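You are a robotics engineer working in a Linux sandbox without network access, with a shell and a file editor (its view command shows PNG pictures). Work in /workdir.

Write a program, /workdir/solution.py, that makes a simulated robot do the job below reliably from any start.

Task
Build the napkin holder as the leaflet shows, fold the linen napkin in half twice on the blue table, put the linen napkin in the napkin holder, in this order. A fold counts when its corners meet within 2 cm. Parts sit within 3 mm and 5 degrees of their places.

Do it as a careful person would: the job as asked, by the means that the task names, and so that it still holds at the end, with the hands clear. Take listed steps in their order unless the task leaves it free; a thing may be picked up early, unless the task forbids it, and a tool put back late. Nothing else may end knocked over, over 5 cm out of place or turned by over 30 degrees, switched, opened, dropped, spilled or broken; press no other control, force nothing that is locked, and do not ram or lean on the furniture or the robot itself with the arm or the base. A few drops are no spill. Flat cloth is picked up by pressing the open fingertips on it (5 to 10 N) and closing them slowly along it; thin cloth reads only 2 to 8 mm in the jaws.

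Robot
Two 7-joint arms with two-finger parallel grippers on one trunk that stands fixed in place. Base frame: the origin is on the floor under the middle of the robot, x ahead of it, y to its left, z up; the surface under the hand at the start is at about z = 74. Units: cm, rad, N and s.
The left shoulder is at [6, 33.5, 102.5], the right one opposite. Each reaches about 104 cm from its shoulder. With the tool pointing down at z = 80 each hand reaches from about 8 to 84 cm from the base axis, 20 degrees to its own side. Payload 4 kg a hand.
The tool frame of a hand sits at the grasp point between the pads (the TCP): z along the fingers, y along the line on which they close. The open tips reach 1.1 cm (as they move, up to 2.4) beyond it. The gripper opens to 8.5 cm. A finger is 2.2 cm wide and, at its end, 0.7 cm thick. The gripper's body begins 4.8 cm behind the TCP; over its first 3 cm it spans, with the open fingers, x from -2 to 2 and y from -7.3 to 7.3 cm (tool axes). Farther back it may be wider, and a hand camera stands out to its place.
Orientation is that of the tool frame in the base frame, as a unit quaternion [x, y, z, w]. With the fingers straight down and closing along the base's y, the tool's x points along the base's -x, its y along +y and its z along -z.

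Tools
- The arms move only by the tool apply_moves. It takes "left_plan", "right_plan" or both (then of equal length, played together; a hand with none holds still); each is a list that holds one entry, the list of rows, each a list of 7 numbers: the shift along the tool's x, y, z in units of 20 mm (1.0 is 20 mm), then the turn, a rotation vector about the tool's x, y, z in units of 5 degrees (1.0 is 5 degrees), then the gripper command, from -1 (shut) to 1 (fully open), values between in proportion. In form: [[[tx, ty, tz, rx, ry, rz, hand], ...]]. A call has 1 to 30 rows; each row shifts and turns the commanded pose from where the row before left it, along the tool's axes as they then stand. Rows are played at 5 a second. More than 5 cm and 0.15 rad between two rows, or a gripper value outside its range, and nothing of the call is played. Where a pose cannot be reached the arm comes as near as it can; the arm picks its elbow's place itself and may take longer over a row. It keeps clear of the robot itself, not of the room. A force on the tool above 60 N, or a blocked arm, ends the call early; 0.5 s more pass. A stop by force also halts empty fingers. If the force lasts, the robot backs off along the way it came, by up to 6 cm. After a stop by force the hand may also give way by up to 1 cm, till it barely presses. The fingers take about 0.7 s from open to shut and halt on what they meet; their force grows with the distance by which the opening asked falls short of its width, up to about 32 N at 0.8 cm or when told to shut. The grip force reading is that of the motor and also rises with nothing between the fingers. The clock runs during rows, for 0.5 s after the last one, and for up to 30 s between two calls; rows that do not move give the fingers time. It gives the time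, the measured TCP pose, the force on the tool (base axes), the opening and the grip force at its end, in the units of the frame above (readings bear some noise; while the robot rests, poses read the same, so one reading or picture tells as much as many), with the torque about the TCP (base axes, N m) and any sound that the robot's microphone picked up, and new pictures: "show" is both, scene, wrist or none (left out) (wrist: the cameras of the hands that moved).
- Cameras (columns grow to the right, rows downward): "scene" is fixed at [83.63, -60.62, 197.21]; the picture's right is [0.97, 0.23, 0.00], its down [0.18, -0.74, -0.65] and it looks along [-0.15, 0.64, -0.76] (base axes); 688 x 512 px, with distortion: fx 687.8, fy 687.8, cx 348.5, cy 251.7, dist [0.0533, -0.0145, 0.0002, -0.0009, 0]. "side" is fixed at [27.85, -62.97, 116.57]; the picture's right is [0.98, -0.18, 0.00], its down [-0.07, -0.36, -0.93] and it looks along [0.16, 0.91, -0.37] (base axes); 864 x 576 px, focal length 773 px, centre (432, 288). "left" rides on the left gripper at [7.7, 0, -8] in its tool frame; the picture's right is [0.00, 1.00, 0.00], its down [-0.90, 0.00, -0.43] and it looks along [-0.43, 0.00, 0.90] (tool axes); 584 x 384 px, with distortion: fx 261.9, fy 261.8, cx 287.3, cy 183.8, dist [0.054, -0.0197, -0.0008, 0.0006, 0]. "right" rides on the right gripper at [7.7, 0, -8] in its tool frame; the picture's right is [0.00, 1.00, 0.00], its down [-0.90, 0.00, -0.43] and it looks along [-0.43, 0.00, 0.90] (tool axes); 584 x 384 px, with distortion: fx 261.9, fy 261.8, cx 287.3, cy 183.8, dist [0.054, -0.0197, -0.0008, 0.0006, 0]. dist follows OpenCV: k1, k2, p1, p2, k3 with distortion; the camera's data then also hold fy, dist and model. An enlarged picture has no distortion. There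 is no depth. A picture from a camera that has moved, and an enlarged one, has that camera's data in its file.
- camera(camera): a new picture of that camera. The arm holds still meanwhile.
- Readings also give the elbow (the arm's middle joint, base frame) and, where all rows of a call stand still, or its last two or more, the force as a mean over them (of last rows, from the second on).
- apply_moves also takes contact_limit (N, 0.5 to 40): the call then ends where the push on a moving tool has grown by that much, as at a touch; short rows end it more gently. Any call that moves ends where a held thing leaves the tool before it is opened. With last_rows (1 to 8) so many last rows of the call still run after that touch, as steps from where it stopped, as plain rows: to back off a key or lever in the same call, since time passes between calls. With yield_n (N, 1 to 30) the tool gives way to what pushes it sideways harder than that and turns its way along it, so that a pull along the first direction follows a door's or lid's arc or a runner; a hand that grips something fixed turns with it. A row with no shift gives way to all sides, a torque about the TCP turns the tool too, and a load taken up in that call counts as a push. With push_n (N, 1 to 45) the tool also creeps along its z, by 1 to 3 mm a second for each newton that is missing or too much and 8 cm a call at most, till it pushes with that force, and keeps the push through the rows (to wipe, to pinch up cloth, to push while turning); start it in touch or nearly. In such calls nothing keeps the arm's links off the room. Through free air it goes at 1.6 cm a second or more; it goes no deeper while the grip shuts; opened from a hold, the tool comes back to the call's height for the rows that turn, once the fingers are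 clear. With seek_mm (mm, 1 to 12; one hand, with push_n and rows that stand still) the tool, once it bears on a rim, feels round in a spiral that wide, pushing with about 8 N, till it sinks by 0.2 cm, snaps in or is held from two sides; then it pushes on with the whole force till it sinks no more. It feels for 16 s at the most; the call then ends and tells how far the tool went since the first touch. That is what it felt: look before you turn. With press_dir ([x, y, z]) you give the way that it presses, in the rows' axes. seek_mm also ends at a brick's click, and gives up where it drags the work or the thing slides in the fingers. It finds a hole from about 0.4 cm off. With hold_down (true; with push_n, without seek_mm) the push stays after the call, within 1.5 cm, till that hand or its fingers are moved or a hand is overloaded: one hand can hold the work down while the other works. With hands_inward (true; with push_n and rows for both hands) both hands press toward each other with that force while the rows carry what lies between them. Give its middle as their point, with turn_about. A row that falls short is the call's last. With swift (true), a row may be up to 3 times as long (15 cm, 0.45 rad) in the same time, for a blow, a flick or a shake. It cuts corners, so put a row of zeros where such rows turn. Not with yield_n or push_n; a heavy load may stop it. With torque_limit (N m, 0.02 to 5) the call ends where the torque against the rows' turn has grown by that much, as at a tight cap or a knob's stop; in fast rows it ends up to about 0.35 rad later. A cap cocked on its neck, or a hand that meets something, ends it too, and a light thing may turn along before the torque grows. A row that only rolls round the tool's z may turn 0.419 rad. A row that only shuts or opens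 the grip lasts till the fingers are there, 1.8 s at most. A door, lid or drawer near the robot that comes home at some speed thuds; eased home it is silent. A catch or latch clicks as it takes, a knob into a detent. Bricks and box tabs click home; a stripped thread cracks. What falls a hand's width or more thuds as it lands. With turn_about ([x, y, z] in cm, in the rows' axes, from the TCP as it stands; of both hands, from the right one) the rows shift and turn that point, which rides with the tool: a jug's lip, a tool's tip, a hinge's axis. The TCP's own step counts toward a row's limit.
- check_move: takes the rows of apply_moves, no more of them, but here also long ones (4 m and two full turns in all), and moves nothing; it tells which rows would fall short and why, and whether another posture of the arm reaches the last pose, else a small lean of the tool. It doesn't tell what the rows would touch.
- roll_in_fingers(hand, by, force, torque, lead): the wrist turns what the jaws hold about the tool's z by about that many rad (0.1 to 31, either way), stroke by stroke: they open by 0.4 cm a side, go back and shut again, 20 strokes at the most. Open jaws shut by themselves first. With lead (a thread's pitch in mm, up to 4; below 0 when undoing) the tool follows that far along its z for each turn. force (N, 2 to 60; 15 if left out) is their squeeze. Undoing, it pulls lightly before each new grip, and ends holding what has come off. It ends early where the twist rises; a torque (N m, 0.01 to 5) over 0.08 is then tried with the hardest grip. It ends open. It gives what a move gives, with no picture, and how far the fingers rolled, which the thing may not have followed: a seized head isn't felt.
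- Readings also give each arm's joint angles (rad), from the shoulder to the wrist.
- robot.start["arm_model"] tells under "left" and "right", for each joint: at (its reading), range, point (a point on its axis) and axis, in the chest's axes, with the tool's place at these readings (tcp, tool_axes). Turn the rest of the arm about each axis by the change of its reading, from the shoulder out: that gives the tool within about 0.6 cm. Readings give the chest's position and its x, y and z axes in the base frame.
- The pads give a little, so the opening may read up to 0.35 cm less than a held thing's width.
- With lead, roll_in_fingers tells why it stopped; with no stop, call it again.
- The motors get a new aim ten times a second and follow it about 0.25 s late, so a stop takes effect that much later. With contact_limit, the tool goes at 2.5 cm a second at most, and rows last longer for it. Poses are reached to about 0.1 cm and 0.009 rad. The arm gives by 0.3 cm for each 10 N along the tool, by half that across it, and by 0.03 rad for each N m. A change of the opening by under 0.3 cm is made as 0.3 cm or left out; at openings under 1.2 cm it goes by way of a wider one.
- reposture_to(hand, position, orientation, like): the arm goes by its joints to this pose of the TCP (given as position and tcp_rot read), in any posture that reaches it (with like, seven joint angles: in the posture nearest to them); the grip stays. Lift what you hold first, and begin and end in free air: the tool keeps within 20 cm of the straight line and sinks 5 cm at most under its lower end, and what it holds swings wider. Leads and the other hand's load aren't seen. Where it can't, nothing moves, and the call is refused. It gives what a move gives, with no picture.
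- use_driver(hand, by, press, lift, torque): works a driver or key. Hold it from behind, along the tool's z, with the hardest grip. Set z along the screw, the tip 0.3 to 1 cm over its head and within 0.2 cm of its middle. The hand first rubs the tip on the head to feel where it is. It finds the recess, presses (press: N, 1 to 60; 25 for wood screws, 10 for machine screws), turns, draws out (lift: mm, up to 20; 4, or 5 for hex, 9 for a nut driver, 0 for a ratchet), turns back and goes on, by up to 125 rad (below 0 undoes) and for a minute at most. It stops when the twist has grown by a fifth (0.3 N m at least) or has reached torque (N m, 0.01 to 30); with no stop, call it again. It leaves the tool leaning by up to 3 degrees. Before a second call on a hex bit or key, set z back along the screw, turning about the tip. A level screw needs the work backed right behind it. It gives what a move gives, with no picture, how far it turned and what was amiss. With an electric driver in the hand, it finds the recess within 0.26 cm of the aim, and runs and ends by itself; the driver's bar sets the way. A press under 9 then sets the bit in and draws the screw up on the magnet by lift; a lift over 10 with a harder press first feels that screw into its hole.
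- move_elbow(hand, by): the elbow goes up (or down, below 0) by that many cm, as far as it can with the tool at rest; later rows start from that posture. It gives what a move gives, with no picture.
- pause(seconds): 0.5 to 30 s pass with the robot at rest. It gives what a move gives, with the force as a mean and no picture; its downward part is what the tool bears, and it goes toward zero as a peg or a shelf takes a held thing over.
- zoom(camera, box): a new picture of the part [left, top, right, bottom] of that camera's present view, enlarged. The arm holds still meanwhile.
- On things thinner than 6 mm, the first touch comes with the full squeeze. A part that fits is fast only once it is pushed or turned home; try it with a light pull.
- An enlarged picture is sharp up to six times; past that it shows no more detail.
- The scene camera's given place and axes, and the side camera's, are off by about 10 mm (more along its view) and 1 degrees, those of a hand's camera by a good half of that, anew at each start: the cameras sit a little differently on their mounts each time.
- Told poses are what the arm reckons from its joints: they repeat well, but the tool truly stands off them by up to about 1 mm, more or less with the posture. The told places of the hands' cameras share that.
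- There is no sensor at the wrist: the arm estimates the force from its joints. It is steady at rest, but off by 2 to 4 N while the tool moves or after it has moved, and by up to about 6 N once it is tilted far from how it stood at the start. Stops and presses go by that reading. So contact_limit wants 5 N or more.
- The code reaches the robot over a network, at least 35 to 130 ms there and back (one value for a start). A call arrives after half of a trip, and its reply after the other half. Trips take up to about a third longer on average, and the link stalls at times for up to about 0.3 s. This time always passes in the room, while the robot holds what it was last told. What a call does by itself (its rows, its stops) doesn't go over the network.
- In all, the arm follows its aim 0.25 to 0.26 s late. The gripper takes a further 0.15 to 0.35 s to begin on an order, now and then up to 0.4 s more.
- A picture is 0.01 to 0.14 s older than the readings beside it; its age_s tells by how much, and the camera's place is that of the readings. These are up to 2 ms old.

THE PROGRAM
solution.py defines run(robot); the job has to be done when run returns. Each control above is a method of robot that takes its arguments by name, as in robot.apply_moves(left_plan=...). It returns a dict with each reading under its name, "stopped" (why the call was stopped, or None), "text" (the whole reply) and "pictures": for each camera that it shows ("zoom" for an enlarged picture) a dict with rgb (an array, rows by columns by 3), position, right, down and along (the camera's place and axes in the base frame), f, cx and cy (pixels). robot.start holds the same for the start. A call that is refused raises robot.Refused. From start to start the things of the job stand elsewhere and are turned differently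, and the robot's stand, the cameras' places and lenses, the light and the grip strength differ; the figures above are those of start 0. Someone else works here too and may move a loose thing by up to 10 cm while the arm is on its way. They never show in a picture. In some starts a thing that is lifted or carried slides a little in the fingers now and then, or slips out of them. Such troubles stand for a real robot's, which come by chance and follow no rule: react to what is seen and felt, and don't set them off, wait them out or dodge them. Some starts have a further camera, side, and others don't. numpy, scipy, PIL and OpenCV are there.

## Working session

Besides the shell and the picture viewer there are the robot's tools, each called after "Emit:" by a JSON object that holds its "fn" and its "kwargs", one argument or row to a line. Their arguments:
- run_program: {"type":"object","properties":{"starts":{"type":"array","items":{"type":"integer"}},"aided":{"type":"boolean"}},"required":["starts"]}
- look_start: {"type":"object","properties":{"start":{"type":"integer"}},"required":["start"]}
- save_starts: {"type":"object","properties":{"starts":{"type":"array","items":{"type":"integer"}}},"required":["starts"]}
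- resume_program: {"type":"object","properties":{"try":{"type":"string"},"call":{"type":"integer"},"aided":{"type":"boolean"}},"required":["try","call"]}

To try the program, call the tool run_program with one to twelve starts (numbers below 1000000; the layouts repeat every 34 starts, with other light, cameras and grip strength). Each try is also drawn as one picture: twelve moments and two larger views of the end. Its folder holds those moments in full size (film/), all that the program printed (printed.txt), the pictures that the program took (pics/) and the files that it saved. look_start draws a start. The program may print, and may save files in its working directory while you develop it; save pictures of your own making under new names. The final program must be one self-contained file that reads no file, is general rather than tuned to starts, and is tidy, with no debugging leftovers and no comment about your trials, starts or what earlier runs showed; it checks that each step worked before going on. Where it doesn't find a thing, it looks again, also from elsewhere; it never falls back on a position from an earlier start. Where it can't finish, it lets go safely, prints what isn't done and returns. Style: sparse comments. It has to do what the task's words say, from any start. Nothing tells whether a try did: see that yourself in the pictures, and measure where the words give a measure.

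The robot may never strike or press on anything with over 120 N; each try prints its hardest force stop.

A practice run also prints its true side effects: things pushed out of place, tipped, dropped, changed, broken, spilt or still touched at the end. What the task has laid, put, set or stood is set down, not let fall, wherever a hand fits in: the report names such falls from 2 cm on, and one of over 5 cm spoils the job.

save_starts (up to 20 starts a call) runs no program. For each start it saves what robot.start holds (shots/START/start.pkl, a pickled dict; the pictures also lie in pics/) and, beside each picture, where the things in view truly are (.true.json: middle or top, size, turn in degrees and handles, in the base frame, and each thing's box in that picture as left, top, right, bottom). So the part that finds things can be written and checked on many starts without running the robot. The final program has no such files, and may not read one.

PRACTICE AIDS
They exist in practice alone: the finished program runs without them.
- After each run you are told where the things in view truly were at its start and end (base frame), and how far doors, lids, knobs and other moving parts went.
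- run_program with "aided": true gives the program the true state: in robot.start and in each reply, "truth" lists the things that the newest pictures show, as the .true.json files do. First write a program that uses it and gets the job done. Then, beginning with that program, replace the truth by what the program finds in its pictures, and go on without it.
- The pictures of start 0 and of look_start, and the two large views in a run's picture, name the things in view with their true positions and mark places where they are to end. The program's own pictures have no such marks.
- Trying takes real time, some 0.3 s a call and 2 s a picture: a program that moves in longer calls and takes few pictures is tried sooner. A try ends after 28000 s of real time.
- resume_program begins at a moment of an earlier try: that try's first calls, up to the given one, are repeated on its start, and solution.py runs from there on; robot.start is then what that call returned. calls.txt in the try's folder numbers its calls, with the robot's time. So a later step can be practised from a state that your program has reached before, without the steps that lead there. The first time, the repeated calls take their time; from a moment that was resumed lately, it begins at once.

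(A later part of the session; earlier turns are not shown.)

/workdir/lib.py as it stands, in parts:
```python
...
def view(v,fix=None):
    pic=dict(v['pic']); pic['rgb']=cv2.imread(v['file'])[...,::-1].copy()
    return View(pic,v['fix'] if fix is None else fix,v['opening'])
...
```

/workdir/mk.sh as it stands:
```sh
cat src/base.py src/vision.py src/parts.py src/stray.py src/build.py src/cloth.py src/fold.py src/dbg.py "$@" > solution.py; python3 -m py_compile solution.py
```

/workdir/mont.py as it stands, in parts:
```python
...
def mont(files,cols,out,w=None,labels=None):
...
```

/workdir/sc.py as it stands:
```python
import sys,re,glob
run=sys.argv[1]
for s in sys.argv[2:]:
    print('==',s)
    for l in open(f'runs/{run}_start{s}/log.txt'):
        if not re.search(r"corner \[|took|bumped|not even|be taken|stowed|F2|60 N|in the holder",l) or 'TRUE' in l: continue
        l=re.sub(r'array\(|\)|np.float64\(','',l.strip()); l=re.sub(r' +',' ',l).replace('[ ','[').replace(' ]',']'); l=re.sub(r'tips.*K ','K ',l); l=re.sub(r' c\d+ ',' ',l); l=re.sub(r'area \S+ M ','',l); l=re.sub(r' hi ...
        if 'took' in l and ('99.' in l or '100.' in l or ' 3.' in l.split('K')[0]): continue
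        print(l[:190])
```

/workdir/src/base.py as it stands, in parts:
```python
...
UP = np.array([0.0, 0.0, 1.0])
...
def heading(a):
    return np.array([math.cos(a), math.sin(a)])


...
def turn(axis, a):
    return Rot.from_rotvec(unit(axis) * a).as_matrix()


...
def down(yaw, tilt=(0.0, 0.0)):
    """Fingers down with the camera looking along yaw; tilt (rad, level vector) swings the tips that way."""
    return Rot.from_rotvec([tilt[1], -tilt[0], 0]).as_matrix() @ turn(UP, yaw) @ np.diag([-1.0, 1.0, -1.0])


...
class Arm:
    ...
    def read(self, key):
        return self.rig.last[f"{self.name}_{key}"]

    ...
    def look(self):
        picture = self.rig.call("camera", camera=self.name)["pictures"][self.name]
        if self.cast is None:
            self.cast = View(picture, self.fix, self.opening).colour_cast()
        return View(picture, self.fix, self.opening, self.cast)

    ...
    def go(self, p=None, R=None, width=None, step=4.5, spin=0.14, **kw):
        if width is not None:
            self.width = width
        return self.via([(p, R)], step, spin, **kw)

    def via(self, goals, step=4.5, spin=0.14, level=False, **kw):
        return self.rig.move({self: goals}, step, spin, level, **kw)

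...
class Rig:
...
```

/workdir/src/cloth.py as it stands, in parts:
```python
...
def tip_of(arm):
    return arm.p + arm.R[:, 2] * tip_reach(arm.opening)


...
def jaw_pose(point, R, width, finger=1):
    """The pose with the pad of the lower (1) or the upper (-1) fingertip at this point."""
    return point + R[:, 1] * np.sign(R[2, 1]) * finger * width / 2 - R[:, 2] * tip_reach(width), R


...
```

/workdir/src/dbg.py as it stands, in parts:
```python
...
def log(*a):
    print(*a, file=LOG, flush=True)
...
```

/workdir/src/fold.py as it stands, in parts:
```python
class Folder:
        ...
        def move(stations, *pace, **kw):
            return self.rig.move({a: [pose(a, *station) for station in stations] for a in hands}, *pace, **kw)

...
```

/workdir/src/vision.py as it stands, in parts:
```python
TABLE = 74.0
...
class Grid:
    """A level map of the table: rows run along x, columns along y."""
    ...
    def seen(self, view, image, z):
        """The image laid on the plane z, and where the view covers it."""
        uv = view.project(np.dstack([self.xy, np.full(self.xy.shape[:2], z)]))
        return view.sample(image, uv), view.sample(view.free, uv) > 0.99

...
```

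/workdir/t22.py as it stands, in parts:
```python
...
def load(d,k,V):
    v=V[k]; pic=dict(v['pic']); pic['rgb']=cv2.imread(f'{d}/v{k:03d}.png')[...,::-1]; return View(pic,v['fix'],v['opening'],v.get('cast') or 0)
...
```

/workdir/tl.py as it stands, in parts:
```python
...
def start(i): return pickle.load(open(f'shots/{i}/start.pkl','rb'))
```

```bash
cd /workdir; python3 sc.py 062 106 116 111 139 141 153; grep -n "STOP" runs/062_start1{33,37,44,46}/log.txt | grep -v "sank\|left the tool" | cut -c1-250 | head; cat mont.py
```

```text
== 106
[422s v42] corner [30.65 44.62] [66.15 45.04] 17.1 [3.74 3.55]
[437s v42] bumped 4 [-0.3 0.5 -2.5] [-0.7 0.1 0.3] [33.07 40.31 75.45] [31.56 31.93 75.75]
[458s v43] corner [30.16 44.88] [65.66 44.72] 17.25 [4.24 4.32]
[479s v44] took w 0.2 0.2 K [[31.1,44.9,76.1],[31.1,44.3,75.8],[65.6,44.7,74.1],[65.4,44.8,74.1]] top 76.5
[487s v45] took w 0.2 0.24 K [[65.1,44.7,76.5],[65.6,44.1,76.1],[65.7,44.8,74.1],[65.5,44.9,74.1]] top 77.5
[503s v47] seen [57.29 36.01] a 0.00 size 18.27 18.46 F2 max 1.0 x [-0. 0.3 -0. -0.2] y [0.2 -0.3 -0. 0.2] z [74.6 74.8 74.1 74.1] top 75.2
[525s v49] seen [48.4 35.55] a -0.01 size 18.31 18.12 F2 max 0.8 x [-0.2 0.3 0. -0.1] y [-0. 0.2 -0. -0.1] z [74.5 74.7 74.1 74.1] top 75.2
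[540s v50] seen [41.62 35.58] a 0.00 size 13.35 17.97 F2 max 2.3 x [-0.9 -0.6 1. 0.5] y [-0. 0.2 0.1 -0.2] z [72.5 73.1 71.4 71.6] top 75.2
[540s v50] corner [30.2 44.25] [47.91 44.25] 17.5 [4.2 4.2]
[554s v50] bumped 4 [-0.8 -0.2 -0.6] [-1.2 1.6 -1.1] [33.09 39.62 75.59] [31.36 31.56 75.95]
[574s v51] seen [41.62 35.6] a 0.00 size 13.35 18.00 F2 max 2.5 x [-1. -0.8 1.4 0.3] y [-0. 0.2 -0. -0.1] z [72.4 73. 71.8 71.6] top 75.2
[574s v51] corner [30.13 44.25] [47.85 44.25] 17.55 [4.26 4.26]
[595s v52] took w 0.24 0.52 K [[31.4,44.4,76.3],[32.0,44.4,76.3],[32.6,44.2,73.6],[31.5,44.2,76.1]] top 76.3
[621s v53] seen [41.55 35.54] a 0.00 size 13.20 18.12 F2 max 2.6 x [-0.8 -0.6 1.6 -0.2] y [0. 0.2 -0.1 -0.2] z [72.4 73. 71.7 72.1] top 75.3
[621s v53] corner [30.13 44.25] [47.85 44.16] 17.55 [4.26 4.26]
[641s v54] took w 0.24 0.41 K [[31.5,44.6,76.2],[32.0,44.6,76.3],[32.7,44.4,74.0],[31.5,44.3,76.1]] top 76.3
[667s v55] seen [41.62 35.45] a -0.00 size 13.35 18.29 F2 max 2.4 x [-0.7 -0.4 1.5 -0.4] y [0.1 0.2 -0.1 -0.2] z [72.7 73.2 71.8 72.4] top 75.3
[667s v55] corner [30.28 44.4] [47.99 44.24] 17.55 [4.12 4.13]
[687s v56] took w 0.24 0.41 K [[31.7,44.7,76.3],[32.2,44.7,76.3],[33.0,44.2,71.8],[31.7,44.5,76.1]] top 76.3
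[713s v57] seen [40.98 35.57] a -0.05 size 12.94 18.13 F2 max 2.9 x [-0.8 -0.7 1.8 -0.3] y [0.1 0.1 -0.1 -0.2] z [72.3 72.8 71.4 72.1] top 75.3
[713s v57] corner [29.8 44.92] [47.49 43.93] 17.55 [4.6 5.46]
[734s v58] took w 0.36 0.41 K [[30.9,44.4,76.0],[31.3,44.3,76.1],[33.3,43.7,75.6],[30.9,44.2,75.8]] top 76.2
[747s v60] took w 0.41 0.36 K [[63.2,13.2,79.5],[62.7,13.5,79.4],[61.3,13.7,78.3],[63.3,13.1,79.4]] top 79.5
[760s v61] stowed area 0.245 size 18.12 18.20 off [-0.22 0.78] out 10.2 F2 max 3.1 x [0.6 0.5 -1.8 0.5] y [0.1 0. -0.1 -0.1] z [76. 75.9 77.9 76.3] top 77.9
== 116
[612s v68] corner [25.3 48.49] [60.8 48.28] 17.12 [4.03 4.13]
[633s v69] took w 0.2 0.2 K [[26.5,48.2,75.9],[26.3,48.1,75.8],[61.1,48.3,74.1],[61.0,48.7,74.1]] top 76.2
[640s v70] took w 0.2 0.2 K [[60.0,47.8,76.3],[60.9,47.6,76.3],[61.3,48.5,74.1],[61.2,48.9,74.1]] top 77.0
[657s v72] seen [53.51 38.86] a 0.10 size 17.99 18.45 F2 max 1.1 x [-0.1 -0.2 0.2 0.1] y [-0.2 -0.2 0. 0.4] z [74.6 75. 74.1 74.1] top 75.9
[678s v74] seen [43.32 38.78] a -0.02 size 18.43 18.08 F2 max 1.0 x [0.1 0.1 0.1 -0.3] y [-0.1 -0.3 0.3 0.2] z [74.5 74.9 74.1 74.1] top 75.9
[693s v75] seen [36.58 38.77] a 0.00 size 13.41 18.04 F2 max 2.3 x [-0.4 -0.8 0.7 0.6] y [-0.1 -0.3 0.2 0.2] z [72.6 73. 71.3 71.3] top 75.9
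[693s v75] corner [24.94 47.55] [42.77 47.55] 17.64 [4.39 4.39]
[707s v75] bumped 4 [-0.2 0.3 2.2] [1.1 -2.4 0.2] [28.1 43.03 75.57] [26.41 34.71 75.85]
[727s v76] seen [36.55 38.75] a 0.00 size 13.35 18.00 F2 max 2.0 x [-0.4 -0.8 0.8 0.4] y [0. -0.2 0. 0.1] z [72.6 72.7 71.5 71.7] top 76.0
[727s v76] corner [24.95 47.55] [42.78 47.55] 17.55 [4.38 4.38]
[747s v77] took w 0.36 0.48 K [[26.1,46.8,76.0],[25.9,46.5,76.0],[26.1,46.8,75.9],[25.9,46.9,76.0]] top 76.4
[761s v79] took w 0.36 0.4 K [[58.2,18.6,79.2],[58.4,18.4,78.9],[58.6,18.2,79.2],[58.5,18.4,79.3]] top 79.3
[774s v80] stowed area 0.259 size 18.45 18.54 off [-0.27 0.95] out 10.8 F2 max 0.8 x [-0.2 0.2 -0.1 0.] y [0. -0.3 0.2 0.1] z [75.9 75.9 76.4 76.3] top 77.1
== 111
[610s v56] corner [30.14 49.31] [65.64 49.52] 17.63 [4.24 4.14]
[625s v56] bumped 4 [-5.6 2.1 -0.8] [0.1 2.3 -1.4] [33.14 45.05 75.65] [31.43 36.08 76.05]
[645s v57] corner [30.14 49.31] [65.64 49.52] 17.4 [4.24 4.14]
[667s v58] took w 0.21 0.11 K [[30.9,49.0,76.0],[31.1,48.7,75.8],[66.1,49.5,74.1],[65.4,49.8,74.1]] top 76.1
[676s v59] took w 0.21 0.11 K [[65.0,49.1,76.2],[65.4,48.8,76.1],[66.4,49.6,74.1],[65.7,49.9,74.1]] top 76.2
[695s v61] seen [57.2 40.03] a -0.01 size 18.03 18.30 F2 max 1.2 x [-0.2 -0.1 0.5 -0.1] y [0.5 0.2 -0.4 -0.1] z [74.5 74.8 74.1 74.1] top 75.7
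[718s v63] seen [48.5 39.66] a -0.04 size 18.41 18.04 F2 max 1.2 x [-0.5 -0.2 0.5 0.2] y [-0.1 -0.2 0.5 -0.1] z [74.3 74.6 74.1 74.1] top 75.7
[734s v64] seen [41.6 39.8] a 0.00 size 13.35 18.00 F2 max 2.2 x [-0.4 -0.9 1. 0.3] y [-0.1 -0.2 0.5 -0.1] z [71.7 72.5 71.7 71.7] top 75.7
[734s v64] corner [30.17 48.45] [47.98 48.6] 17.3 [4.21 4.21]
[754s v65] took w 0.36 0.47 K [[30.6,47.9,76.0],[30.7,47.7,76.0],[31.5,48.3,76.1],[31.2,47.9,76.0]] top 76.7
[768s v67] took w 0.36 0.29 K [[59.5,17.8,79.4],[59.5,17.8,79.2],[59.1,17.9,79.7],[58.9,18.0,79.3]] top 79.7
[781s v68] stowed area 0.253 size 18.10 18.11 off [0.06 1.39] out 10.9 F2 max 1.7 x [0.4 0.5 -0.5 -0.4] y [-0.1 -0.5 0.5 0.1] z [76.4 75.9 76.8 76.4] top 77.2
== 139
[452s v43] corner [30.2 42.74] [65.7 42.78] 17.55 [4.23 4.21]
[466s v43] bumped 4 [-2.7 2. -0.1] [2.9 0.7 1.5] [33.09 38.49 75.58] [31.53 29.55 75.79]
[487s v44] corner [30.19 42.71] [65.69 42.92] 17.55 [4.24 4.14]
[502s v44] bumped 4 [0.1 0.8 -3.7] [2.2 1.8 2.] [33.04 38.47 75.62] [31.4 29.58 76.01]
[523s v45] corner [30.19 42.71] [65.69 42.92] 17.55 [4.25 4.14]
[544s v46] took w 0.2 0.2 K [[31.5,42.8,76.1],[31.2,42.5,75.9],[66.0,42.4,74.1],[65.7,42.8,74.1]] top 76.3
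[552s v47] took w 0.2 0.2 K [[64.7,42.8,76.4],[65.6,42.4,76.3],[66.1,42.6,74.1],[65.8,42.9,74.1]] top 77.6
[569s v49] seen [57.8 33.96] a 0.05 size 18.30 18.34 F2 max 1.1 x [-0.1 -0.2 0.3 0.] y [0.3 0. -0.3 0.] z [74.2 75. 74.1 74.1] top 75.3
[592s v51] seen [48.47 33.54] a -0.03 size 18.14 18.24 F2 max 1.1 x [-0.3 -0. 0.4 0.1] y [-0.1 -0.2 0.2 0.] z [74.2 75. 74.1 74.1] top 75.2
[606s v52] seen [41.58 33.72] a 0.00 size 13.20 18.15 F2 max 2.5 x [-0.6 -0.9 1.1 0.4] y [-0. -0.2 0.3 -0.] z [72.1 72.9 71.4 71.7] top 75.3
[606s v52] corner [30.2 42.45] [47.73 42.6] 17.55 [4.24 4.24]
[627s v53] took w 0.28 0.53 K [[30.7,42.1,76.0],[31.1,41.8,76.0],[31.3,42.0,75.9],[31.1,42.1,76.0]] top 76.5
[640s v55] took w 0.28 0.36 K [[65.1,12.7,79.6],[64.5,13.0,79.3],[64.7,12.7,79.5],[64.8,12.7,79.5]] top 79.6
[653s v56] stowed area 0.240 size 17.68 18.15 off [0.82 0.49] out 9.9 F2 max 1.6 x [0.3 0.2 -0.5 -0.] y [0. -0.3 0.3 0.] z [76. 75.9 77.1 76.3] top 77.2
== 141
[488s v56] corner [30.26 45.75] [65.76 45.75] 17.85 [4.09 4.09]
[508s v57] took w 0.2 0.2 K [[32.1,45.3,75.8],[31.2,44.8,75.6],[65.2,45.9,74.1],[66.3,46.0,74.1]] top 76.3
[516s v58] took w 0.2 0.2 K [[64.1,45.2,76.0],[65.6,44.8,75.7],[65.6,45.6,74.1],[66.6,45.7,74.1]] top 76.9
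[533s v60] seen [58.23 35.97] a 0.07 size 18.20 18.85 F2 max 1.6 x [-0.8 0. -0.2 0.8] y [0.1 -0.5 0.1 0.2] z [74.3 74.9 74.1 74.1] top 75.9
[555s v62] seen [48.47 35.55] a -0.03 size 18.63 18.53 F2 max 1.6 x [-0.1 0.3 -0.1 -0.1] y [-0.7 -0.1 -0.1 0.9] z [74.3 74.8 74.1 74.1] top 75.9
[570s v63] seen [41.64 35.6] a 0.00 size 13.50 18.30 F2 max 3.8 x [-0.4 -1.1 1.7 -0.1] y [-0.6 -0. -0.2 1.] z [72.1 73.7 71.1 71.7] top 75.5
[570s v63] corner [29.61 44.55] [47.64 44.49] 17.85 [4.73 4.73]
[583s v63] bumped 4 [0.4 -1.1 1.7] [-0.1 3.2 -0.9] [33.1 39.89 75.44] [31.54 31.51 75.5]
[603s v64] seen [41.64 35.6] a 0.00 size 13.50 18.30 F2 max 3.6 x [-0.4 -1. 1.8 -0.3] y [-0.6 -0.1 -0.4 0.9] z [72.2 73.6 71.4 72.2] top 75.6
[603s v64] corner [29.61 44.55] [47.64 44.55] 17.85 [4.73 4.73]
[622s v65] took w 0.25 0.33 K [[31.4,43.4,75.7],[31.8,43.7,75.8],[32.2,42.8,73.4],[31.7,44.6,76.1]] top 76.7
[647s v66] seen [41.64 35.6] a 0.00 size 13.50 18.30 F2 max 3.2 x [-0.5 -0.8 1.8 -0.6] y [-0.3 -0.1 -0.4 0.7] z [72.3 73. 71.2 72.2] top 75.4
[647s v66] corner [29.59 44.4] [47.62 44.4] 17.79 [4.75 4.75]
[667s v67] took w 0.25 0.4 K [[31.5,43.4,75.9],[31.6,43.4,75.9],[32.0,42.4,73.4],[31.6,44.1,76.1]] top 76.6
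[691s v68] seen [40.96 36.01] a 0.08 size 13.59 18.29 F2 max 3.0 x [-0.4 -0.9 1.9 -0.4] y [-0.2 -0.2 -0.2 0.6] z [71. 71.5 70.5 71.] top 75.3
[691s v68] corner [28.35 44.01] [46.32 45.38] 17.85 [6. 4.56]
[704s v69] seen [41.47 35.74] a 0.01 size 13.26 18.30 F2 max 3.1 x [-0.5 -0.9 1.9 -0.5] y [-0.1 -0.2 -0.2 0.6] z [72. 72.5 71.1 72.] top 75.4
[704s v69] corner [29.15 44.5] [47.18 44.71] 17.85 [5.19 5.08]
[724s v70] took w 0.28 0.4 K [[31.4,43.6,75.8],[31.5,43.6,75.9],[32.4,42.0,73.4],[31.7,44.3,76.0]] top 76.7
[736s v72] took w 0.28 0.53 K [[61.7,15.4,78.9],[61.4,15.6,78.9],[59.9,14.3,76.3],[61.6,15.6,79.6]] top 79.6
[750s v73] stowed area 0.247 size 18.15 18.19 off [-0.35 0.93] out 9.9 F2 max 4.4 x [0.7 0.7 -2.2 0.7] y [0.2 0.4 -1.9 1.1] z [76. 75.9 77.5 76.1] top 77.5
== 153
[476s v47] corner [25.84 48.49] [61.34 48.28] 17.85 [3.79 3.89]
[490s v47] bumped 4 [-3.8 2.3 -0.3] [-0.6 0.1 1.3] [28.18 44.17 75.39] [26.72 35.08 75.92]
[510s v48] corner [25.66 48.55] [61.16 48.17] 17.87 [3.97 4.16]
[524s v48] bumped 4 [-3.1 1.2 -0.6] [0.5 -0.8 1.] [28.1 44.29 75.54] [26.53 35.07 75.9]
[543s v49] corner [25.43 48.49] [60.93 48.28] 17.85 [4.2 4.3]
[563s v50] took w 0.2 0.2 K [[26.7,48.4,76.0],[26.4,48.0,75.8],[61.0,48.5,74.1],[61.0,48.4,74.1]] top 76.0
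[571s v51] took w 0.2 0.16 K [[59.9,48.0,76.3],[60.8,47.6,76.1],[61.2,48.5,74.1],[61.3,48.3,74.1]] top 76.7
[588s v53] seen [52.71 39.29] a 0.02 size 18.24 18.48 F2 max 0.6 x [-0.3 0.1 0.1 0.2] y [0.1 -0.2 0.1 0.] z [74.2 74.6 74.1 74.1] top 75.9
[610s v55] seen [43.71 38.77] a -0.02 size 18.41 18.32 F2 max 0.6 x [-0.2 0.1 -0.1 0.] y [-0.3 0.1 0.1 0.2] z [74.2 74.6 74.1 74.1] top 75.6
[624s v56] seen [36.85 38.9] a 0.00 size 13.35 18.00 F2 max 1.7 x [0. -0.6 0.3 0.3] y [-0.2 0.1 0.1 0.2] z [72.1 73. 71.6 71.8] top 75.0
[624s v56] corner [25.23 47.55] [43.04 47.7] 17.55 [4.4 4.4]
[638s v56] bumped 4 [-3.3 1.8 -0.1] [-0.2 -1.1 0.2] [28.09 42.87 75.62] [26.45 34.81 75.97]
[659s v57] seen [36.85 38.9] a 0.00 size 13.34 18.00 F2 max 1.7 x [-0. -0.7 0.4 0.4] y [-0.2 0.1 -0.1 0.2] z [72.1 72.9 71.6 72.] top 75.0
[659s v57] corner [25.27 47.55] [43.08 47.7] 17.55 [4.36 4.36]
[680s v58] took w 0.29 0.36 K [[26.7,47.1,76.0],[26.9,47.4,76.2],[26.5,47.0,75.9],[26.8,47.3,76.0]] top 76.5
[691s v60] took w 0.36 0.43 K [[58.5,17.5,79.6],[58.1,17.9,80.0],[58.9,17.2,79.5],[58.3,17.6,79.8]] top 80.0
[706s v61] stowed area 0.249 size 18.45 18.01 off [0.27 0.97] out 10.1 F2 max 0.5 x [-0. 0.2 -0. -0.2] y [-0.1 0.1 -0.1 0.1] z [76. 75.9 76.2 76.2] top 77.1
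import sys,cv2,numpy as np
def mont(files,cols,out,w=None,labels=None):
    ims=[]
    for i,f in enumerate(files):
        im=cv2.imread(f) if isinstance(f,str) else f.copy()
        if im is None: im=np.zeros((100,100,3),np.uint8)
        if w: im=cv2.resize(im,(w,int(im.shape[0]*w/im.shape[1])),interpolation=cv2.INTER_AREA if w<im.shape[1] else cv2.INTER_CUBIC)
        l=labels[i] if labels else (f[-28:] if isinstance(f,str) else str(i))
        cv2.putText(im,l,(4,14),cv2.FONT_HERSHEY_SIMPLEX,0.45,(0,0,0),3);cv2.putText(im,l,(4,14),cv2.FONT_HERSHEY_SIMPLEX,0.45,(255,255,255),1)
        ims.append(im)
    H=max(i.shape[0] for i in ims);W=max(i.shape[1] for i in ims)
    rows=(len(ims)+cols-1)//cols
    M=np.zeros((rows*H,cols*W,3),np.uint8)
    for k,im in enumerate(ims):
        M[k//cols*H:k//cols*H+im.shape[0],k%cols*W:k%cols*W+im.shape[1]]=im
    cv2.imwrite(out,M)
if __name__=='__main__':
    mont(sys.argv[4:],int(sys.argv[2]),sys.argv[1],int(sys.argv[3]) or None)
```

```bash
cd /workdir; grep "^lane" runs/062_start144/log.txt; cat > exp_scoop.py <<'EOF'

def run(robot):
    rig = Rig(robot); left, right = rig.left, rig.right
    T = [t for t in robot.start['truth'] if t['name'] == 'blue table'][0]; log(T)
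    near = T['top'][0] - 34
    hands = {left: (50, 1, -math.pi, 1.2, -4.4), right: (40, -1, 0, 0.95, -3.9)}
    def pose(arm, beside, y, back, height, lean, inward, width=8):
        _, side, yaw, flat, lowest = hands[arm]
        inward *= arm is left
        R = turn(UP, 0.28 * inward) @ down(yaw, -Y * side * min(lean, flat))
        return jaw_pose(np.array([near - beside + 1.1 * inward, y + side * back, TABLE + max(height, lowest)]), R, width)
    way = [(5.5, 14, 0.9, 0), (5.5, 1.5, 1, 0), (5.5, -5, 1, 1), (0, -5, 1, 1), (0, -0.3, 1, 1), (0, 1.2, 1.2, 0)]
    left.width = right.width = 8
    try:
        rig.move({a: [pose(a, 2.9, hands[a][0] + (10 if a is left else 0), *way[0])] for a in hands})
        for arm, y in ((left, 58), (left, 50), (right, 40)):
            if arm is right: rig.move({left: [pose(left, 2.9, 62, *way[0])]})
            for beside in (3.2, 2.9, 2.6, 2.3):
                rig.move({arm: [pose(arm, beside, y, *s) for s in way[:2]]})
                o = f'{arm.name} {y} {beside}:'
                for k in range(2, 6):
                    s = rig.move({arm: [pose(arm, beside, y, *way[k])]}, 0.9, 0.06, contact_limit=12)
                    o += f' {k} {arm.force}'
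                    if s:
                        o += f' STOP {s[:140]} tip {tip_of(arm)}'; break
                log(o)
                rig.move({arm: [pose(arm, beside + 1, y, *s) for s in way[k - 1::-1]]}, 1.5)
        left.via([(left.p + UP * 3, None)])
        right.go(np.array([near - 14, 20, 84]), down(0.9, heading(0.9) * 0.9)); right.look()
    except Exception: log(traceback.format_exc())
EOF
sh mk.sh exp_scoop.py; python3 - <<'EOF'
import pickle
V=pickle.load(open('/workdir/runs/062_start144/views.pkl','rb'))
print([t for t in V[0]['truth'] if 'table' in t['name']])
EOF
```

```text
lane 35.21880340576172 29.37398523985244 [44.93 16.54 74.9 ] 0.06 Fri Dec 25 23:44:26 2026
lane 32.27420234680176 29.37398523985244 [45.12 13.62 74.9 ] 0.06 Fri Dec 25 23:48:05 2026
[{'name': 'blue table', 'top': [63.5, 49.0, 74.0], 'size': [68.0, 118.0], 'yaw': 180.0}]
```

Emit:
{"fn": "run_program", "kwargs": {
  "starts": [144,137],
  "aided": true
}}

```text
start 144: the program ran to its end; ended at 167 s after 63 calls; force stops 0; side effects: none; picture: runs/063_start144/film.png
truly, at the start (base frame, cm): napkin holder middle [45.4, 16.2, 74.9], turned -85.0 degrees; corner post middle [46.0, 58.2, 76.4], turned -2.0 degrees; corner post middle [39.3, 68.2, 76.4], turned -81.0 degrees; corner post middle [66.4, 44.1, 76.4], turned 26.0 degrees; corner post middle [50.2, 41.3, 76.4], turned 151.0 degrees; side slat middle [38.1, 52.2, 75.8], turned -81.0 degrees; side slat middle [56.2, 46.8, 75.8], turned -81.0 degrees; side slat middle [61.6, 48.2, 75.8], turned -94.0 degrees; linen napkin middle [46.9, 74.8, 76.0], its own corners [[49.3, 72.6, 74.3], [56.0, 71.7, 74.9], [52.5, 61.8, 74.1], [31.3, 79.6, 74.2]], 31% lying open; blue table top [63.5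, 49.0, 74.0], turned 180.0 degrees; napkin holder top [45.4, 16.2, 75.8], turned -85.0 degrees
truly, at the end (base frame, cm): napkin holder middle [45.4, 16.2, 74.9], turned -85.0 degrees; corner post middle [46.0, 58.2, 76.4], turned -2.0 degrees; corner post middle [39.3, 68.2, 76.4], turned -81.0 degrees; corner post middle [66.4, 44.1, 76.4], turned 26.0 degrees; corner post middle [50.2, 41.3, 76.4], turned 151.0 degrees; side slat middle [38.1, 52.2, 75.8], turned -81.0 degrees; side slat middle [56.2, 46.8, 75.8], turned -81.0 degrees; side slat middle [61.6, 48.2, 75.8], turned -94.0 degrees; linen napkin middle [46.9, 74.8, 76.0], its own corners [[49.3, 72.6, 74.3], [56.0, 71.7, 74.9], [52.5, 61.8, 74.1], [31.3, 79.6, 74.2]], 31% lying open; blue table top [63.5, 49.0, 74.0], turned 180.0 degrees; napkin holder top [45.4, 16.2, 75.8], turned -85.0 degrees

start 137: the program ran to its end; ended at 178 s after 64 calls; force stops 0; side effects: none; picture: runs/063_start137/film.png
truly, at the start (base frame, cm): napkin holder middle [52.7, 14.7, 74.9], turned -83.0 degrees; corner post middle [71.6, 42.9, 76.4], turned -47.0 degrees; corner post middle [45.4, 62.6, 76.4], turned -75.0 degrees; corner post middle [49.8, 35.0, 76.4], turned -155.0 degrees; corner post middle [42.7, 48.8, 76.4], turned 73.0 degrees; side slat middle [51.8, 51.8, 75.8], turned -96.0 degrees; side slat middle [59.0, 46.3, 75.8], turned -75.0 degrees; side slat middle [66.7, 59.6, 75.8], turned -93.0 degrees; linen napkin middle [60.6, 77.9, 76.3], its own corners [[62.2, 74.8, 74.3], [63.0, 66.6, 74.1], [67.4, 72.1, 79.4], [46.5, 84.6, 74.1]], 24% lying open; blue table top [68.5, 49.0, 74.0], turned 180.0 degrees; napkin holder top [52.7, 14.7, 75.8], turned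 -83.0 degrees
truly, at the end (base frame, cm): napkin holder middle [52.7, 14.7, 74.9], turned -83.0 degrees; corner post middle [71.6, 42.9, 76.4], turned -47.0 degrees; corner post middle [45.4, 62.6, 76.4], turned -75.0 degrees; corner post middle [49.8, 35.0, 76.4], turned -155.0 degrees; corner post middle [42.7, 48.8, 76.4], turned 73.0 degrees; side slat middle [51.8, 51.8, 75.8], turned -96.0 degrees; side slat middle [59.0, 46.3, 75.8], turned -75.0 degrees; side slat middle [66.7, 59.6, 75.8], turned -93.0 degrees; linen napkin middle [60.6, 77.9, 76.3], its own corners [[62.2, 74.8, 74.3], [63.0, 66.6, 74.1], [67.4, 72.1, 79.4], [46.5, 84.6, 74.1]], 24% lying open; blue table top [68.5, 49.0, 74.0], turned 180.0 degrees; napkin holder top [52.7, 14.7, 75.8], turned -83.0 degrees
```

```bash
cd /workdir; for s in 144 137; do sed -E 's/ +/ /g; s/the commanded pose.*tip/tip/' runs/063_start$s/log.txt | cut -c1-330; done; python3 mont.py v/m.png 2 700 runs/063_start144/v000.png start0/pics/000_side.png
```

```text
{'name': 'blue table', 'top': [63.5, 49.0, 74.0], 'size': [68.0, 118.0], 'yaw': 180.0}
left 58 3.2: 2 [ 3.6 -3.4 0.6] 3 [ 1.9 -2.6 0. ] 4 [ 2.3 -2.5 0.8] 5 [ 2.5 -2.6 0. ]
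left 58 2.9: 2 [ 2.1 -1.2 -0.4] 3 [ 3.4 -2.1 0.7] 4 [ 0.7 -3.4 0.9] STOP stopped in row 5 (left hand): the force on the tool changed by as much as was asked; tip [28.17 55.86 75.41]
left 58 2.6: 2 [ 2.1 -1.4 0.2] 3 [ 3.3 -2.3 0.6] 4 [-0.2 -2.2 1.1] STOP stopped in row 4 (left hand): the force on the tool changed by as much as was asked; tip [28.47 55.8 74.86]
left 58 2.3: 2 [ 0.3 -0.5 2.7] STOP stopped in row 10 (left hand): the force on the tool changed by as much as was asked; tip [27.97 61.49 74.21]
left 50 3.2: 2 [ 3.3 -2.8 1. ] 3 [ 2.8 -2. -1. ] 4 [ 2.6 -2.3 -0.3] 5 [ 1.4 -4.5 -0.5]
left 50 2.9: 2 [ 2.6 -2.6 -0.2] 3 [ 2.5 -0.4 0.5] 4 [ 1.3 -1.5 2.5] STOP stopped in row 5 (left hand): the force on the tool changed by as much as was asked; tip [28.09 47.99 76.27]
left 50 2.6: 2 [ 2.5 -2.2 0.3] 3 [ 3.1 -3. 0.9] 4 [-0.7 -3.6 1.5] STOP stopped in row 4 (left hand): the force on the tool changed by as much as was asked; tip [28.46 47.81 74.73]
left 50 2.3: 2 [ 3.1 -2.2 -1.1] STOP stopped in row 9 (left hand): the force on the tool changed by as much as was asked; tip [27.94 53.35 74.41]
right 40 3.2: 2 [1.4 1.7 1.3] 3 [ 1.4 -1.9 1.6] 4 [1.7 1. 0.3] 5 [ 1.9 0.6 -0.6]
right 40 2.9: 2 [1.9 0.6 1.7] 3 [ 0.2 -0.1 1.2] 4 [ 1.5 0.7 -0.7] 5 [ 3. -0.4 0.3]
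right 40 2.6: 2 [-1.2 0.9 2.4] 3 [-2.4 0.5 2.6] STOP stopped in row 5 (right hand): the force on the tool changed by as much as was asked; tip [26.91 39.9 73.4 ]
right 40 2.3: 2 [-1.6 0.5 0.1] STOP stopped in row 7 (right hand): the force on the tool changed by as much as was asked; tip [26.92 36.73 73.42]
 TEXT right hand out of reach, approached as far as the arm can: row 10 (row 10: the arm would meet the robot's body; short by 1.8 cm and 0.105 rad) [-1.29 0.91 -0.14 1.14 -0.22 1.93 1.17] [ 1.74 0.67 0.19 2.17 -0.69 -0.56 3. ] [26.72 65.99 94.85] [17.47 22.78 85.51] ['run:1939', 'go:169', 'via:172', 'move:204']
 TEXT right hand out of reach, approached as far as the arm can: row 1 (row 1: the arm would meet the robot's body; short by 3.7 cm and 0.14 rad) [-1.29 0.91 -0.14 1.14 -0.22 1.93 1.17] [ 1.74 0.68 0.19 2.17 -0.69 -0.55 3. ] [26.72 66. 94.87] [17.47 22.79 85.48] ['run:1939', 'go:169', 'via:172', 'move:204']
{'name': 'blue table', 'top': [68.5, 49.0, 74.0], 'size': [68.0, 118.0], 'yaw': 180.0}
left 58 3.2: 2 [5.4 0.1 0.2] 3 [3. 2.6 1.6] 4 [4.4 0.4 2.4] 5 [4.9 1.2 0.8]
left 58 2.9: 2 [4.2 0.9 1.8] 3 [6.1 3.6 1. ] 4 [1.1 3. 0.8] STOP stopped in row 5 (left hand): the force on the tool changed by as much as was asked; tip [33.2 55.91 75.44]
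left 58 2.6: 2 [5.3 1.5 3. ] 3 [5.2 3.5 2.2] 4 [0.1 3.4 1.7] STOP stopped in row 4 (left hand): the force on the tool changed by as much as was asked; tip [33.42 55.89 74.88]
left 58 2.3: 2 [3.9 0.4 2.9] STOP stopped in row 9 (left hand): the force on the tool changed by as much as was asked; tip [32.92 61.47 74.78]
left 50 3.2: 2 [4.7 3. 1.6] 3 [4. 1. 1.6] 4 [7.3 1.5 0.2] 5 [ 3.9 -0.6 1.2]
left 50 2.9: 2 [2.8 1.2 2.1] 3 [5.5 3.5 1.4] 4 [4.6 1.6 1.8] STOP stopped in row 4 (left hand): the force on the tool changed by as much as was asked; tip [33.23 47.88 75.25]
left 50 2.6: 2 [2.4 3.1 2.9] 3 [5.7 1.4 1.2] 4 [1.2 2. 0.2] STOP stopped in row 4 (left hand): the force on the tool changed by as much as was asked; tip [33.44 47.87 74.85]
left 50 2.3: 2 [ 1.3 -0.3 3. ] STOP stopped in row 10 (left hand): the force on the tool changed by as much as was asked; tip [33.03 53.41 74.15]
right 40 3.2: 2 [-2. 1. 0.1] 3 [-1.9 2.3 0.2] 4 [-1.9 1.6 0.3] 5 [ 0. 3.2 -0.6]
right 40 2.9: 2 [-1. 2.5 1.4] 3 [-0.2 1.9 2.4] 4 [-0.2 2.5 0.1] 5 [-3.4 2.2 0.4]
right 40 2.6: 2 [-1.5 2.5 -0.1] 3 [0.5 1. 0.2] 4 [-0.4 2.5 0.4] 5 [-0.8 2.5 -0.1]
right 40 2.3: 2 [-3. 1.5 -0.1] STOP stopped in row 6 (right hand): the force on the tool changed by as much as was asked; tip [32.06 36.82 74.31]
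```

View /workdir/v/m.png

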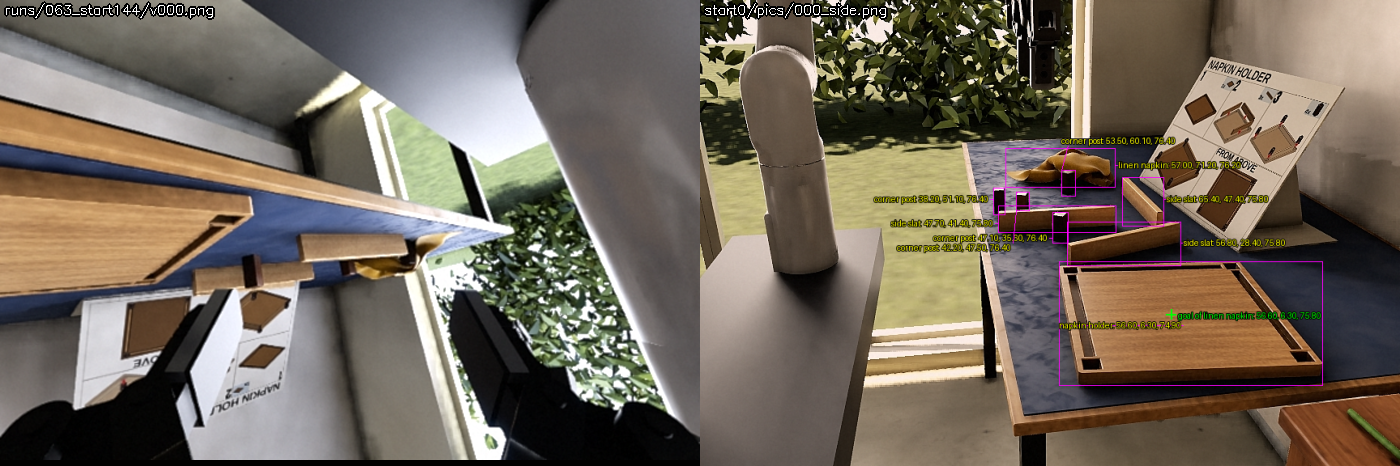

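```bash
cd /workdir; grep -n "RIM" src/*.py | head -3; python3 mont.py v/m.png 3 584 runs/062_start133/v069.png runs/062_start133/v070.png runs/062_start137/v082.png runs/062_start137/v083.png runs/062_start144/v112.png runs/062_start144/v113.png runs/062_start139/v045.png runs/062_start139/v046.png runs/062_start146/v053.png
```

```text
src/parts.py:224:        self.near = float(front[np.abs(front - np.percentile(front, 30)) < 0.5].mean()) - RIM
src/vision.py:5:BASE_TOP, SOCKET, CHAMFER, LEAFLET, RIM = TABLE + 1.8, 12.2, 0.1, 42.5, 0.65
```

View /workdir/v/m.png

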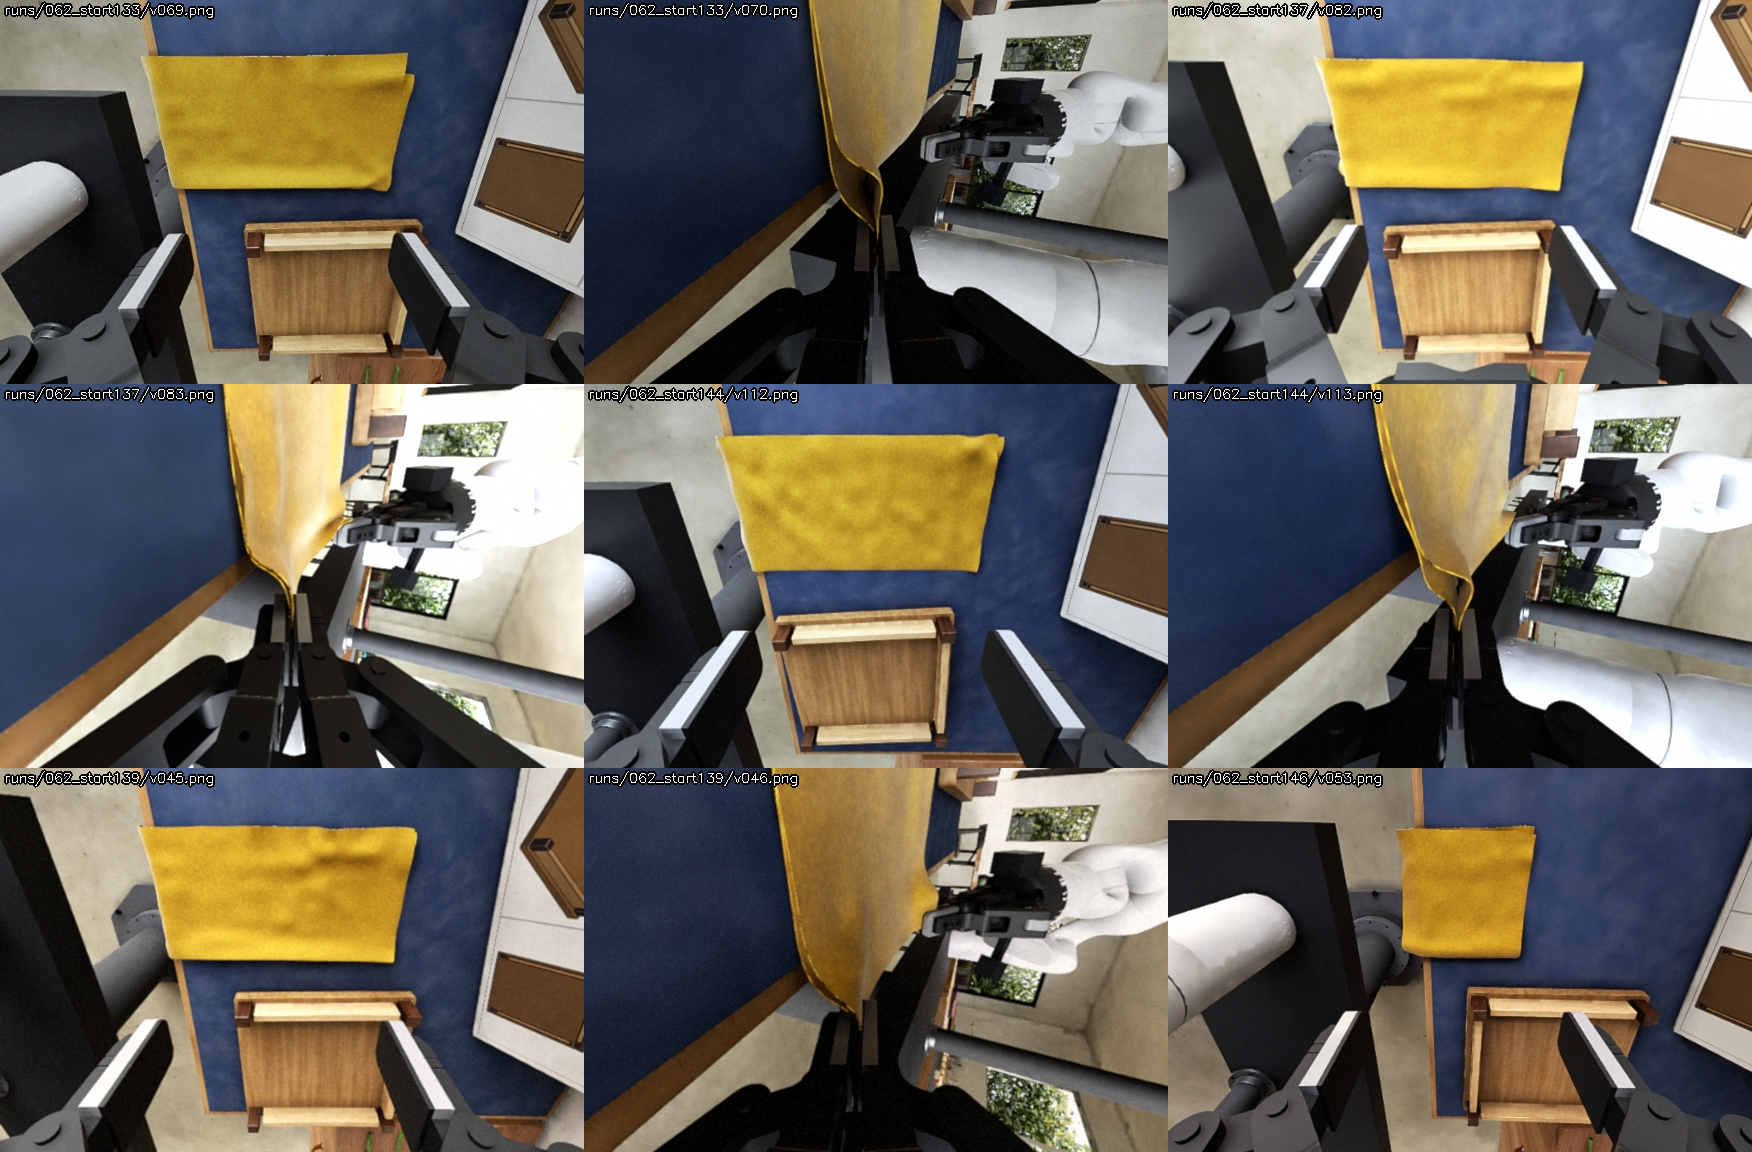

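```bash
cd /workdir; cat lib.py | head -40; cat src/vision.py | sed -n 1,110p
```

```text
exec(open('src/base.py').read()+open('src/vision.py').read()+open('src/parts.py').read())
import pickle,glob,sys,os
from mont import mont
np.set_printoptions(precision=2,suppress=True,linewidth=200)
def load(d):
    V=pickle.load(open(d+'/views.pkl','rb'))
    for k,v in enumerate(V): v['file']=f'{d}/v{k:03d}.png'
    return V
def view(v,fix=None):
    pic=dict(v['pic']); pic['rgb']=cv2.imread(v['file'])[...,::-1].copy()
    return View(pic,v['fix'] if fix is None else fix,v['opening'])
def draw(im,vw,box,col=(0,255,0)):
    for u in vw.project(box.points(box.outline(vw)[:,0])): cv2.circle(im,tuple(np.round(np.clip(u,-1e3,2e3)*16).astype(int)),20,col,-1,shift=4)


TABLE = 74.0
BASE, SLAT, POST = np.array([27.8, 27.8, 1.8]), np.array([21.2, 1.2, 3.6]), np.array([2.0, 2.0, 4.8])
BASE_TOP, SOCKET, CHAMFER, LEAFLET, RIM = TABLE + 1.8, 12.2, 0.1, 42.5, 0.65


class View:
    """One picture with its camera; fix is the camera's mounting error (shift, turn) in its own axes."""

    def __init__(self, pic, fix, opening, cast=0.0):
        self.rgb = np.asarray(pic["rgb"])
        self.told = np.array(pic["position"], float), Rot.from_matrix(np.array([pic[k] for k in ("right", "down", "along")], float).T).as_matrix()
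        self.K = np.array([[pic["f"], 0, pic["cx"] - 0.5], [0, pic.get("fy", pic["f"]), pic["cy"] - 0.5], [0, 0, 1]])
        self.lens = np.array(pic.get("dist", np.zeros(5)), float)
        self.mount(fix)
        img = cv2.GaussianBlur(self.rgb.astype(np.float32), (0, 0), 0.7)
        r, g, b = cv2.split(img)
        self.light = r + g + b
        self.shade = np.sqrt(self.light)
        self.tint = r - b
        self.warm = (r - b) / (r + b + 12) - np.interp(self.light, (420, 660), (cast, 0)).astype(np.float32)
        self.colour = np.sqrt(img)
        # Sun bleaches the blue top to white, so bright pixels must be truly warm to count as a thing.
        self.thing = np.clip((self.warm - np.interp(self.light, (420, 660), (-0.08, 0.015))) / np.interp(self.light, (420, 700), (0.06, 0.02)), -1, 1).astype(np.float32)
        self.free = np.ones(r.shape, np.float32)
        self.hide_hand(opening)

    def colour_cast(self):
        """How much warmer than in plain light the blue top looks."""
        warm, seen = Grid((36, 0), (62, 70), 0.5).seen(self, self.warm, TABLE)
        return float(np.clip(np.percentile(warm[seen], 22) + 0.27, 0, 0.15)) if seen.any() else 0.0

    def mount(self, fix):
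        self.pos = self.told[0] + self.told[1] @ fix[:3]
        self.axes = self.told[1] @ Rot.from_rotvec(fix[3:]).as_matrix()

    def pixels(self, X):
        z = np.maximum(X[..., 2], 1e-3)
        x, y = np.clip(X[..., 0] / z, -1.5, 1.5), np.clip(X[..., 1] / z, -1.5, 1.5)
        k1, k2, p1, p2, k3 = self.lens
        s = x * x + y * y
        radial = 1 + s * (k1 + s * (k2 + s * k3))
        u = x * radial + 2 * p1 * x * y + p2 * (s + 2 * x * x)
        v = y * radial + p1 * (s + 2 * y * y) + 2 * p2 * x * y
        return np.stack([u * self.K[0, 0] + self.K[0, 2], v * self.K[1, 1] + self.K[1, 2]], -1)

    def project(self, P):
        return self.pixels((np.asarray(P, float) - self.pos) @ self.axes)

    def rays(self, uv):
        n = cv2.undistortPoints(np.asarray(uv, float).reshape(-1, 1, 2), self.K, self.lens).reshape(-1, 2)
        return np.c_[n, np.ones(len(n))] @ self.axes.T

    def ground(self, uv, z):
        d = self.rays(uv)
        return self.pos + d * ((z - self.pos[2]) / np.minimum(d[:, 2], -1e-3))[:, None]

    def hide_hand(self, opening):
        """Masks the fingers and their links, which the hand's own camera always sees."""
        to_camera = np.array([[0, 1, 0], [-0.903, 0, -0.43], [-0.43, 0, 0.903]])
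        y, tip = opening / 2, tip_reach(opening)
        for side in (1, -1):
            for box in ([(1.3, y - 0.25, tip + 0.3), (1.3, y + 1.0, tip + 0.3), (1.4, y - 0.3, tip - 4), (1.4, y + 1.5, tip - 4)],
                        [(1.7, y - 0.1, tip - 3.4), (1.7, y + 2.0, tip - 3.2), (2.2, y + 3.6, tip - 4.6), (2.2, 8.0, -7.0), (2.2, 0.3, -7.5)]):
                pts = np.array([(s * a, side * b, c) for a, b, c in box for s in (1, -1)])
                uv = self.project(self.told[0] + (pts - [7.7, 0, -8]) @ to_camera.T @ self.told[1].T)
                cv2.fillConvexPoly(self.free, cv2.convexHull(uv.astype(np.int32)), 0)
        self.free = cv2.erode(self.free, np.ones((13, 13), np.uint8))

    def covers(self, box, uv, margin=3):
        hull = cv2.convexHull(self.project(box.corners()).astype(np.float32))
        return np.array([cv2.pointPolygonTest(hull, (float(u), float(v)), True) > -margin for u, v in uv])

    def sample(self, image, uv, outside=0.0):
        uv = np.asarray(uv, np.float32)
        grid = uv if uv.ndim == 3 else uv.reshape(-1, 1, 2)
        out = cv2.remap(image, grid[..., 0], grid[..., 1], cv2.INTER_LINEAR, borderValue=outside)
        return out.reshape(uv.shape[:-1] + image.shape[2:])


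class Grid:
    """A level map of the table: rows run along x, columns along y."""

    def __init__(self, lo, hi, cell):
        self.lo, self.cell = np.array(lo, float), cell
        self.xy = np.stack(np.meshgrid(np.arange(lo[0], hi[0], cell), np.arange(lo[1], hi[1], cell), indexing="ij"), -1)

    def seen(self, view, image, z):
        """The image laid on the plane z, and where the view covers it."""
        uv = view.project(np.dstack([self.xy, np.full(self.xy.shape[:2], z)]))
        return view.sample(image, uv), view.sample(view.free, uv) > 0.99

    def index(self, xy):
        return (np.asarray(xy, float)[..., :2] - self.lo) / self.cell

    def value(self, image, xy, outside=0.0):
        ij = np.moveaxis(self.index(xy), -1, 0)
        return ndimage.map_coordinates(image.astype(np.float32), ij.reshape(2, -1), order=1, cval=outside).reshape(ij.shape[1:])

    def fill(self, polygon, grow=0.0):
        mask = np.zeros(self.xy.shape[:2], np.uint8)
        cv2.fillPoly(mask, [np.round(self.index(polygon)[:, ::-1] * 16).astype(np.int32)], 1, shift=4)
        return self.grown(mask > 0, grow) if grow else mask > 0

    def depth(self, mask):
        return cv2.distanceTransform(mask.astype(np.uint8), cv2.DIST_L2, 5) * self.cell

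    def grown(self, mask, by):
        return self.depth(~mask) <= by if by > 0 else self.depth(mask) > -by
```

```bash
cd /workdir; cat > t23.py <<'EOF'
exec(open('lib.py').read())
tiles=[];labs=[]
for s,k,near,yr,yl in ((133,69,24.5,33.2,50.7),(137,82,34.5,29.4,46.8),(144,112,29.5,35,52.1),(139,45,34.5,25.2,42.7),(146,53,29.5,27.9,45.5),(141,56,34.5,27.9,45.75)):
    V=load(f'runs/062_start{s}'); vw=view(V[k]); g=Grid((near-7,yr-5),(near+6,yl+4),0.035)
    im,_=g.seen(vw,vw.rgb.astype(np.float32),74.0); im=np.ascontiguousarray(im[...,::-1].clip(0,255).astype(np.uint8))
    for d,c in ((0,(0,0,255)),(-0.65,(0,255,0)),(-2.1,(255,255,255)),(-4.3,(255,255,255))):
        i=int((7+d)/0.035); im[i,::4]=c
    for y in (yr,yr+2.1,yl,yl-2.1): j=int((y-yr+5)/0.035); im[::4,j]=(255,255,255)
    tiles.append(im[::-1,::-1].copy()); labs.append(f'{s} cam {vw.pos.round(0)}')
mont(tiles,2,'v/m.png',None,labs)
EOF
python3 t23.py
```

```text
(no output)
```

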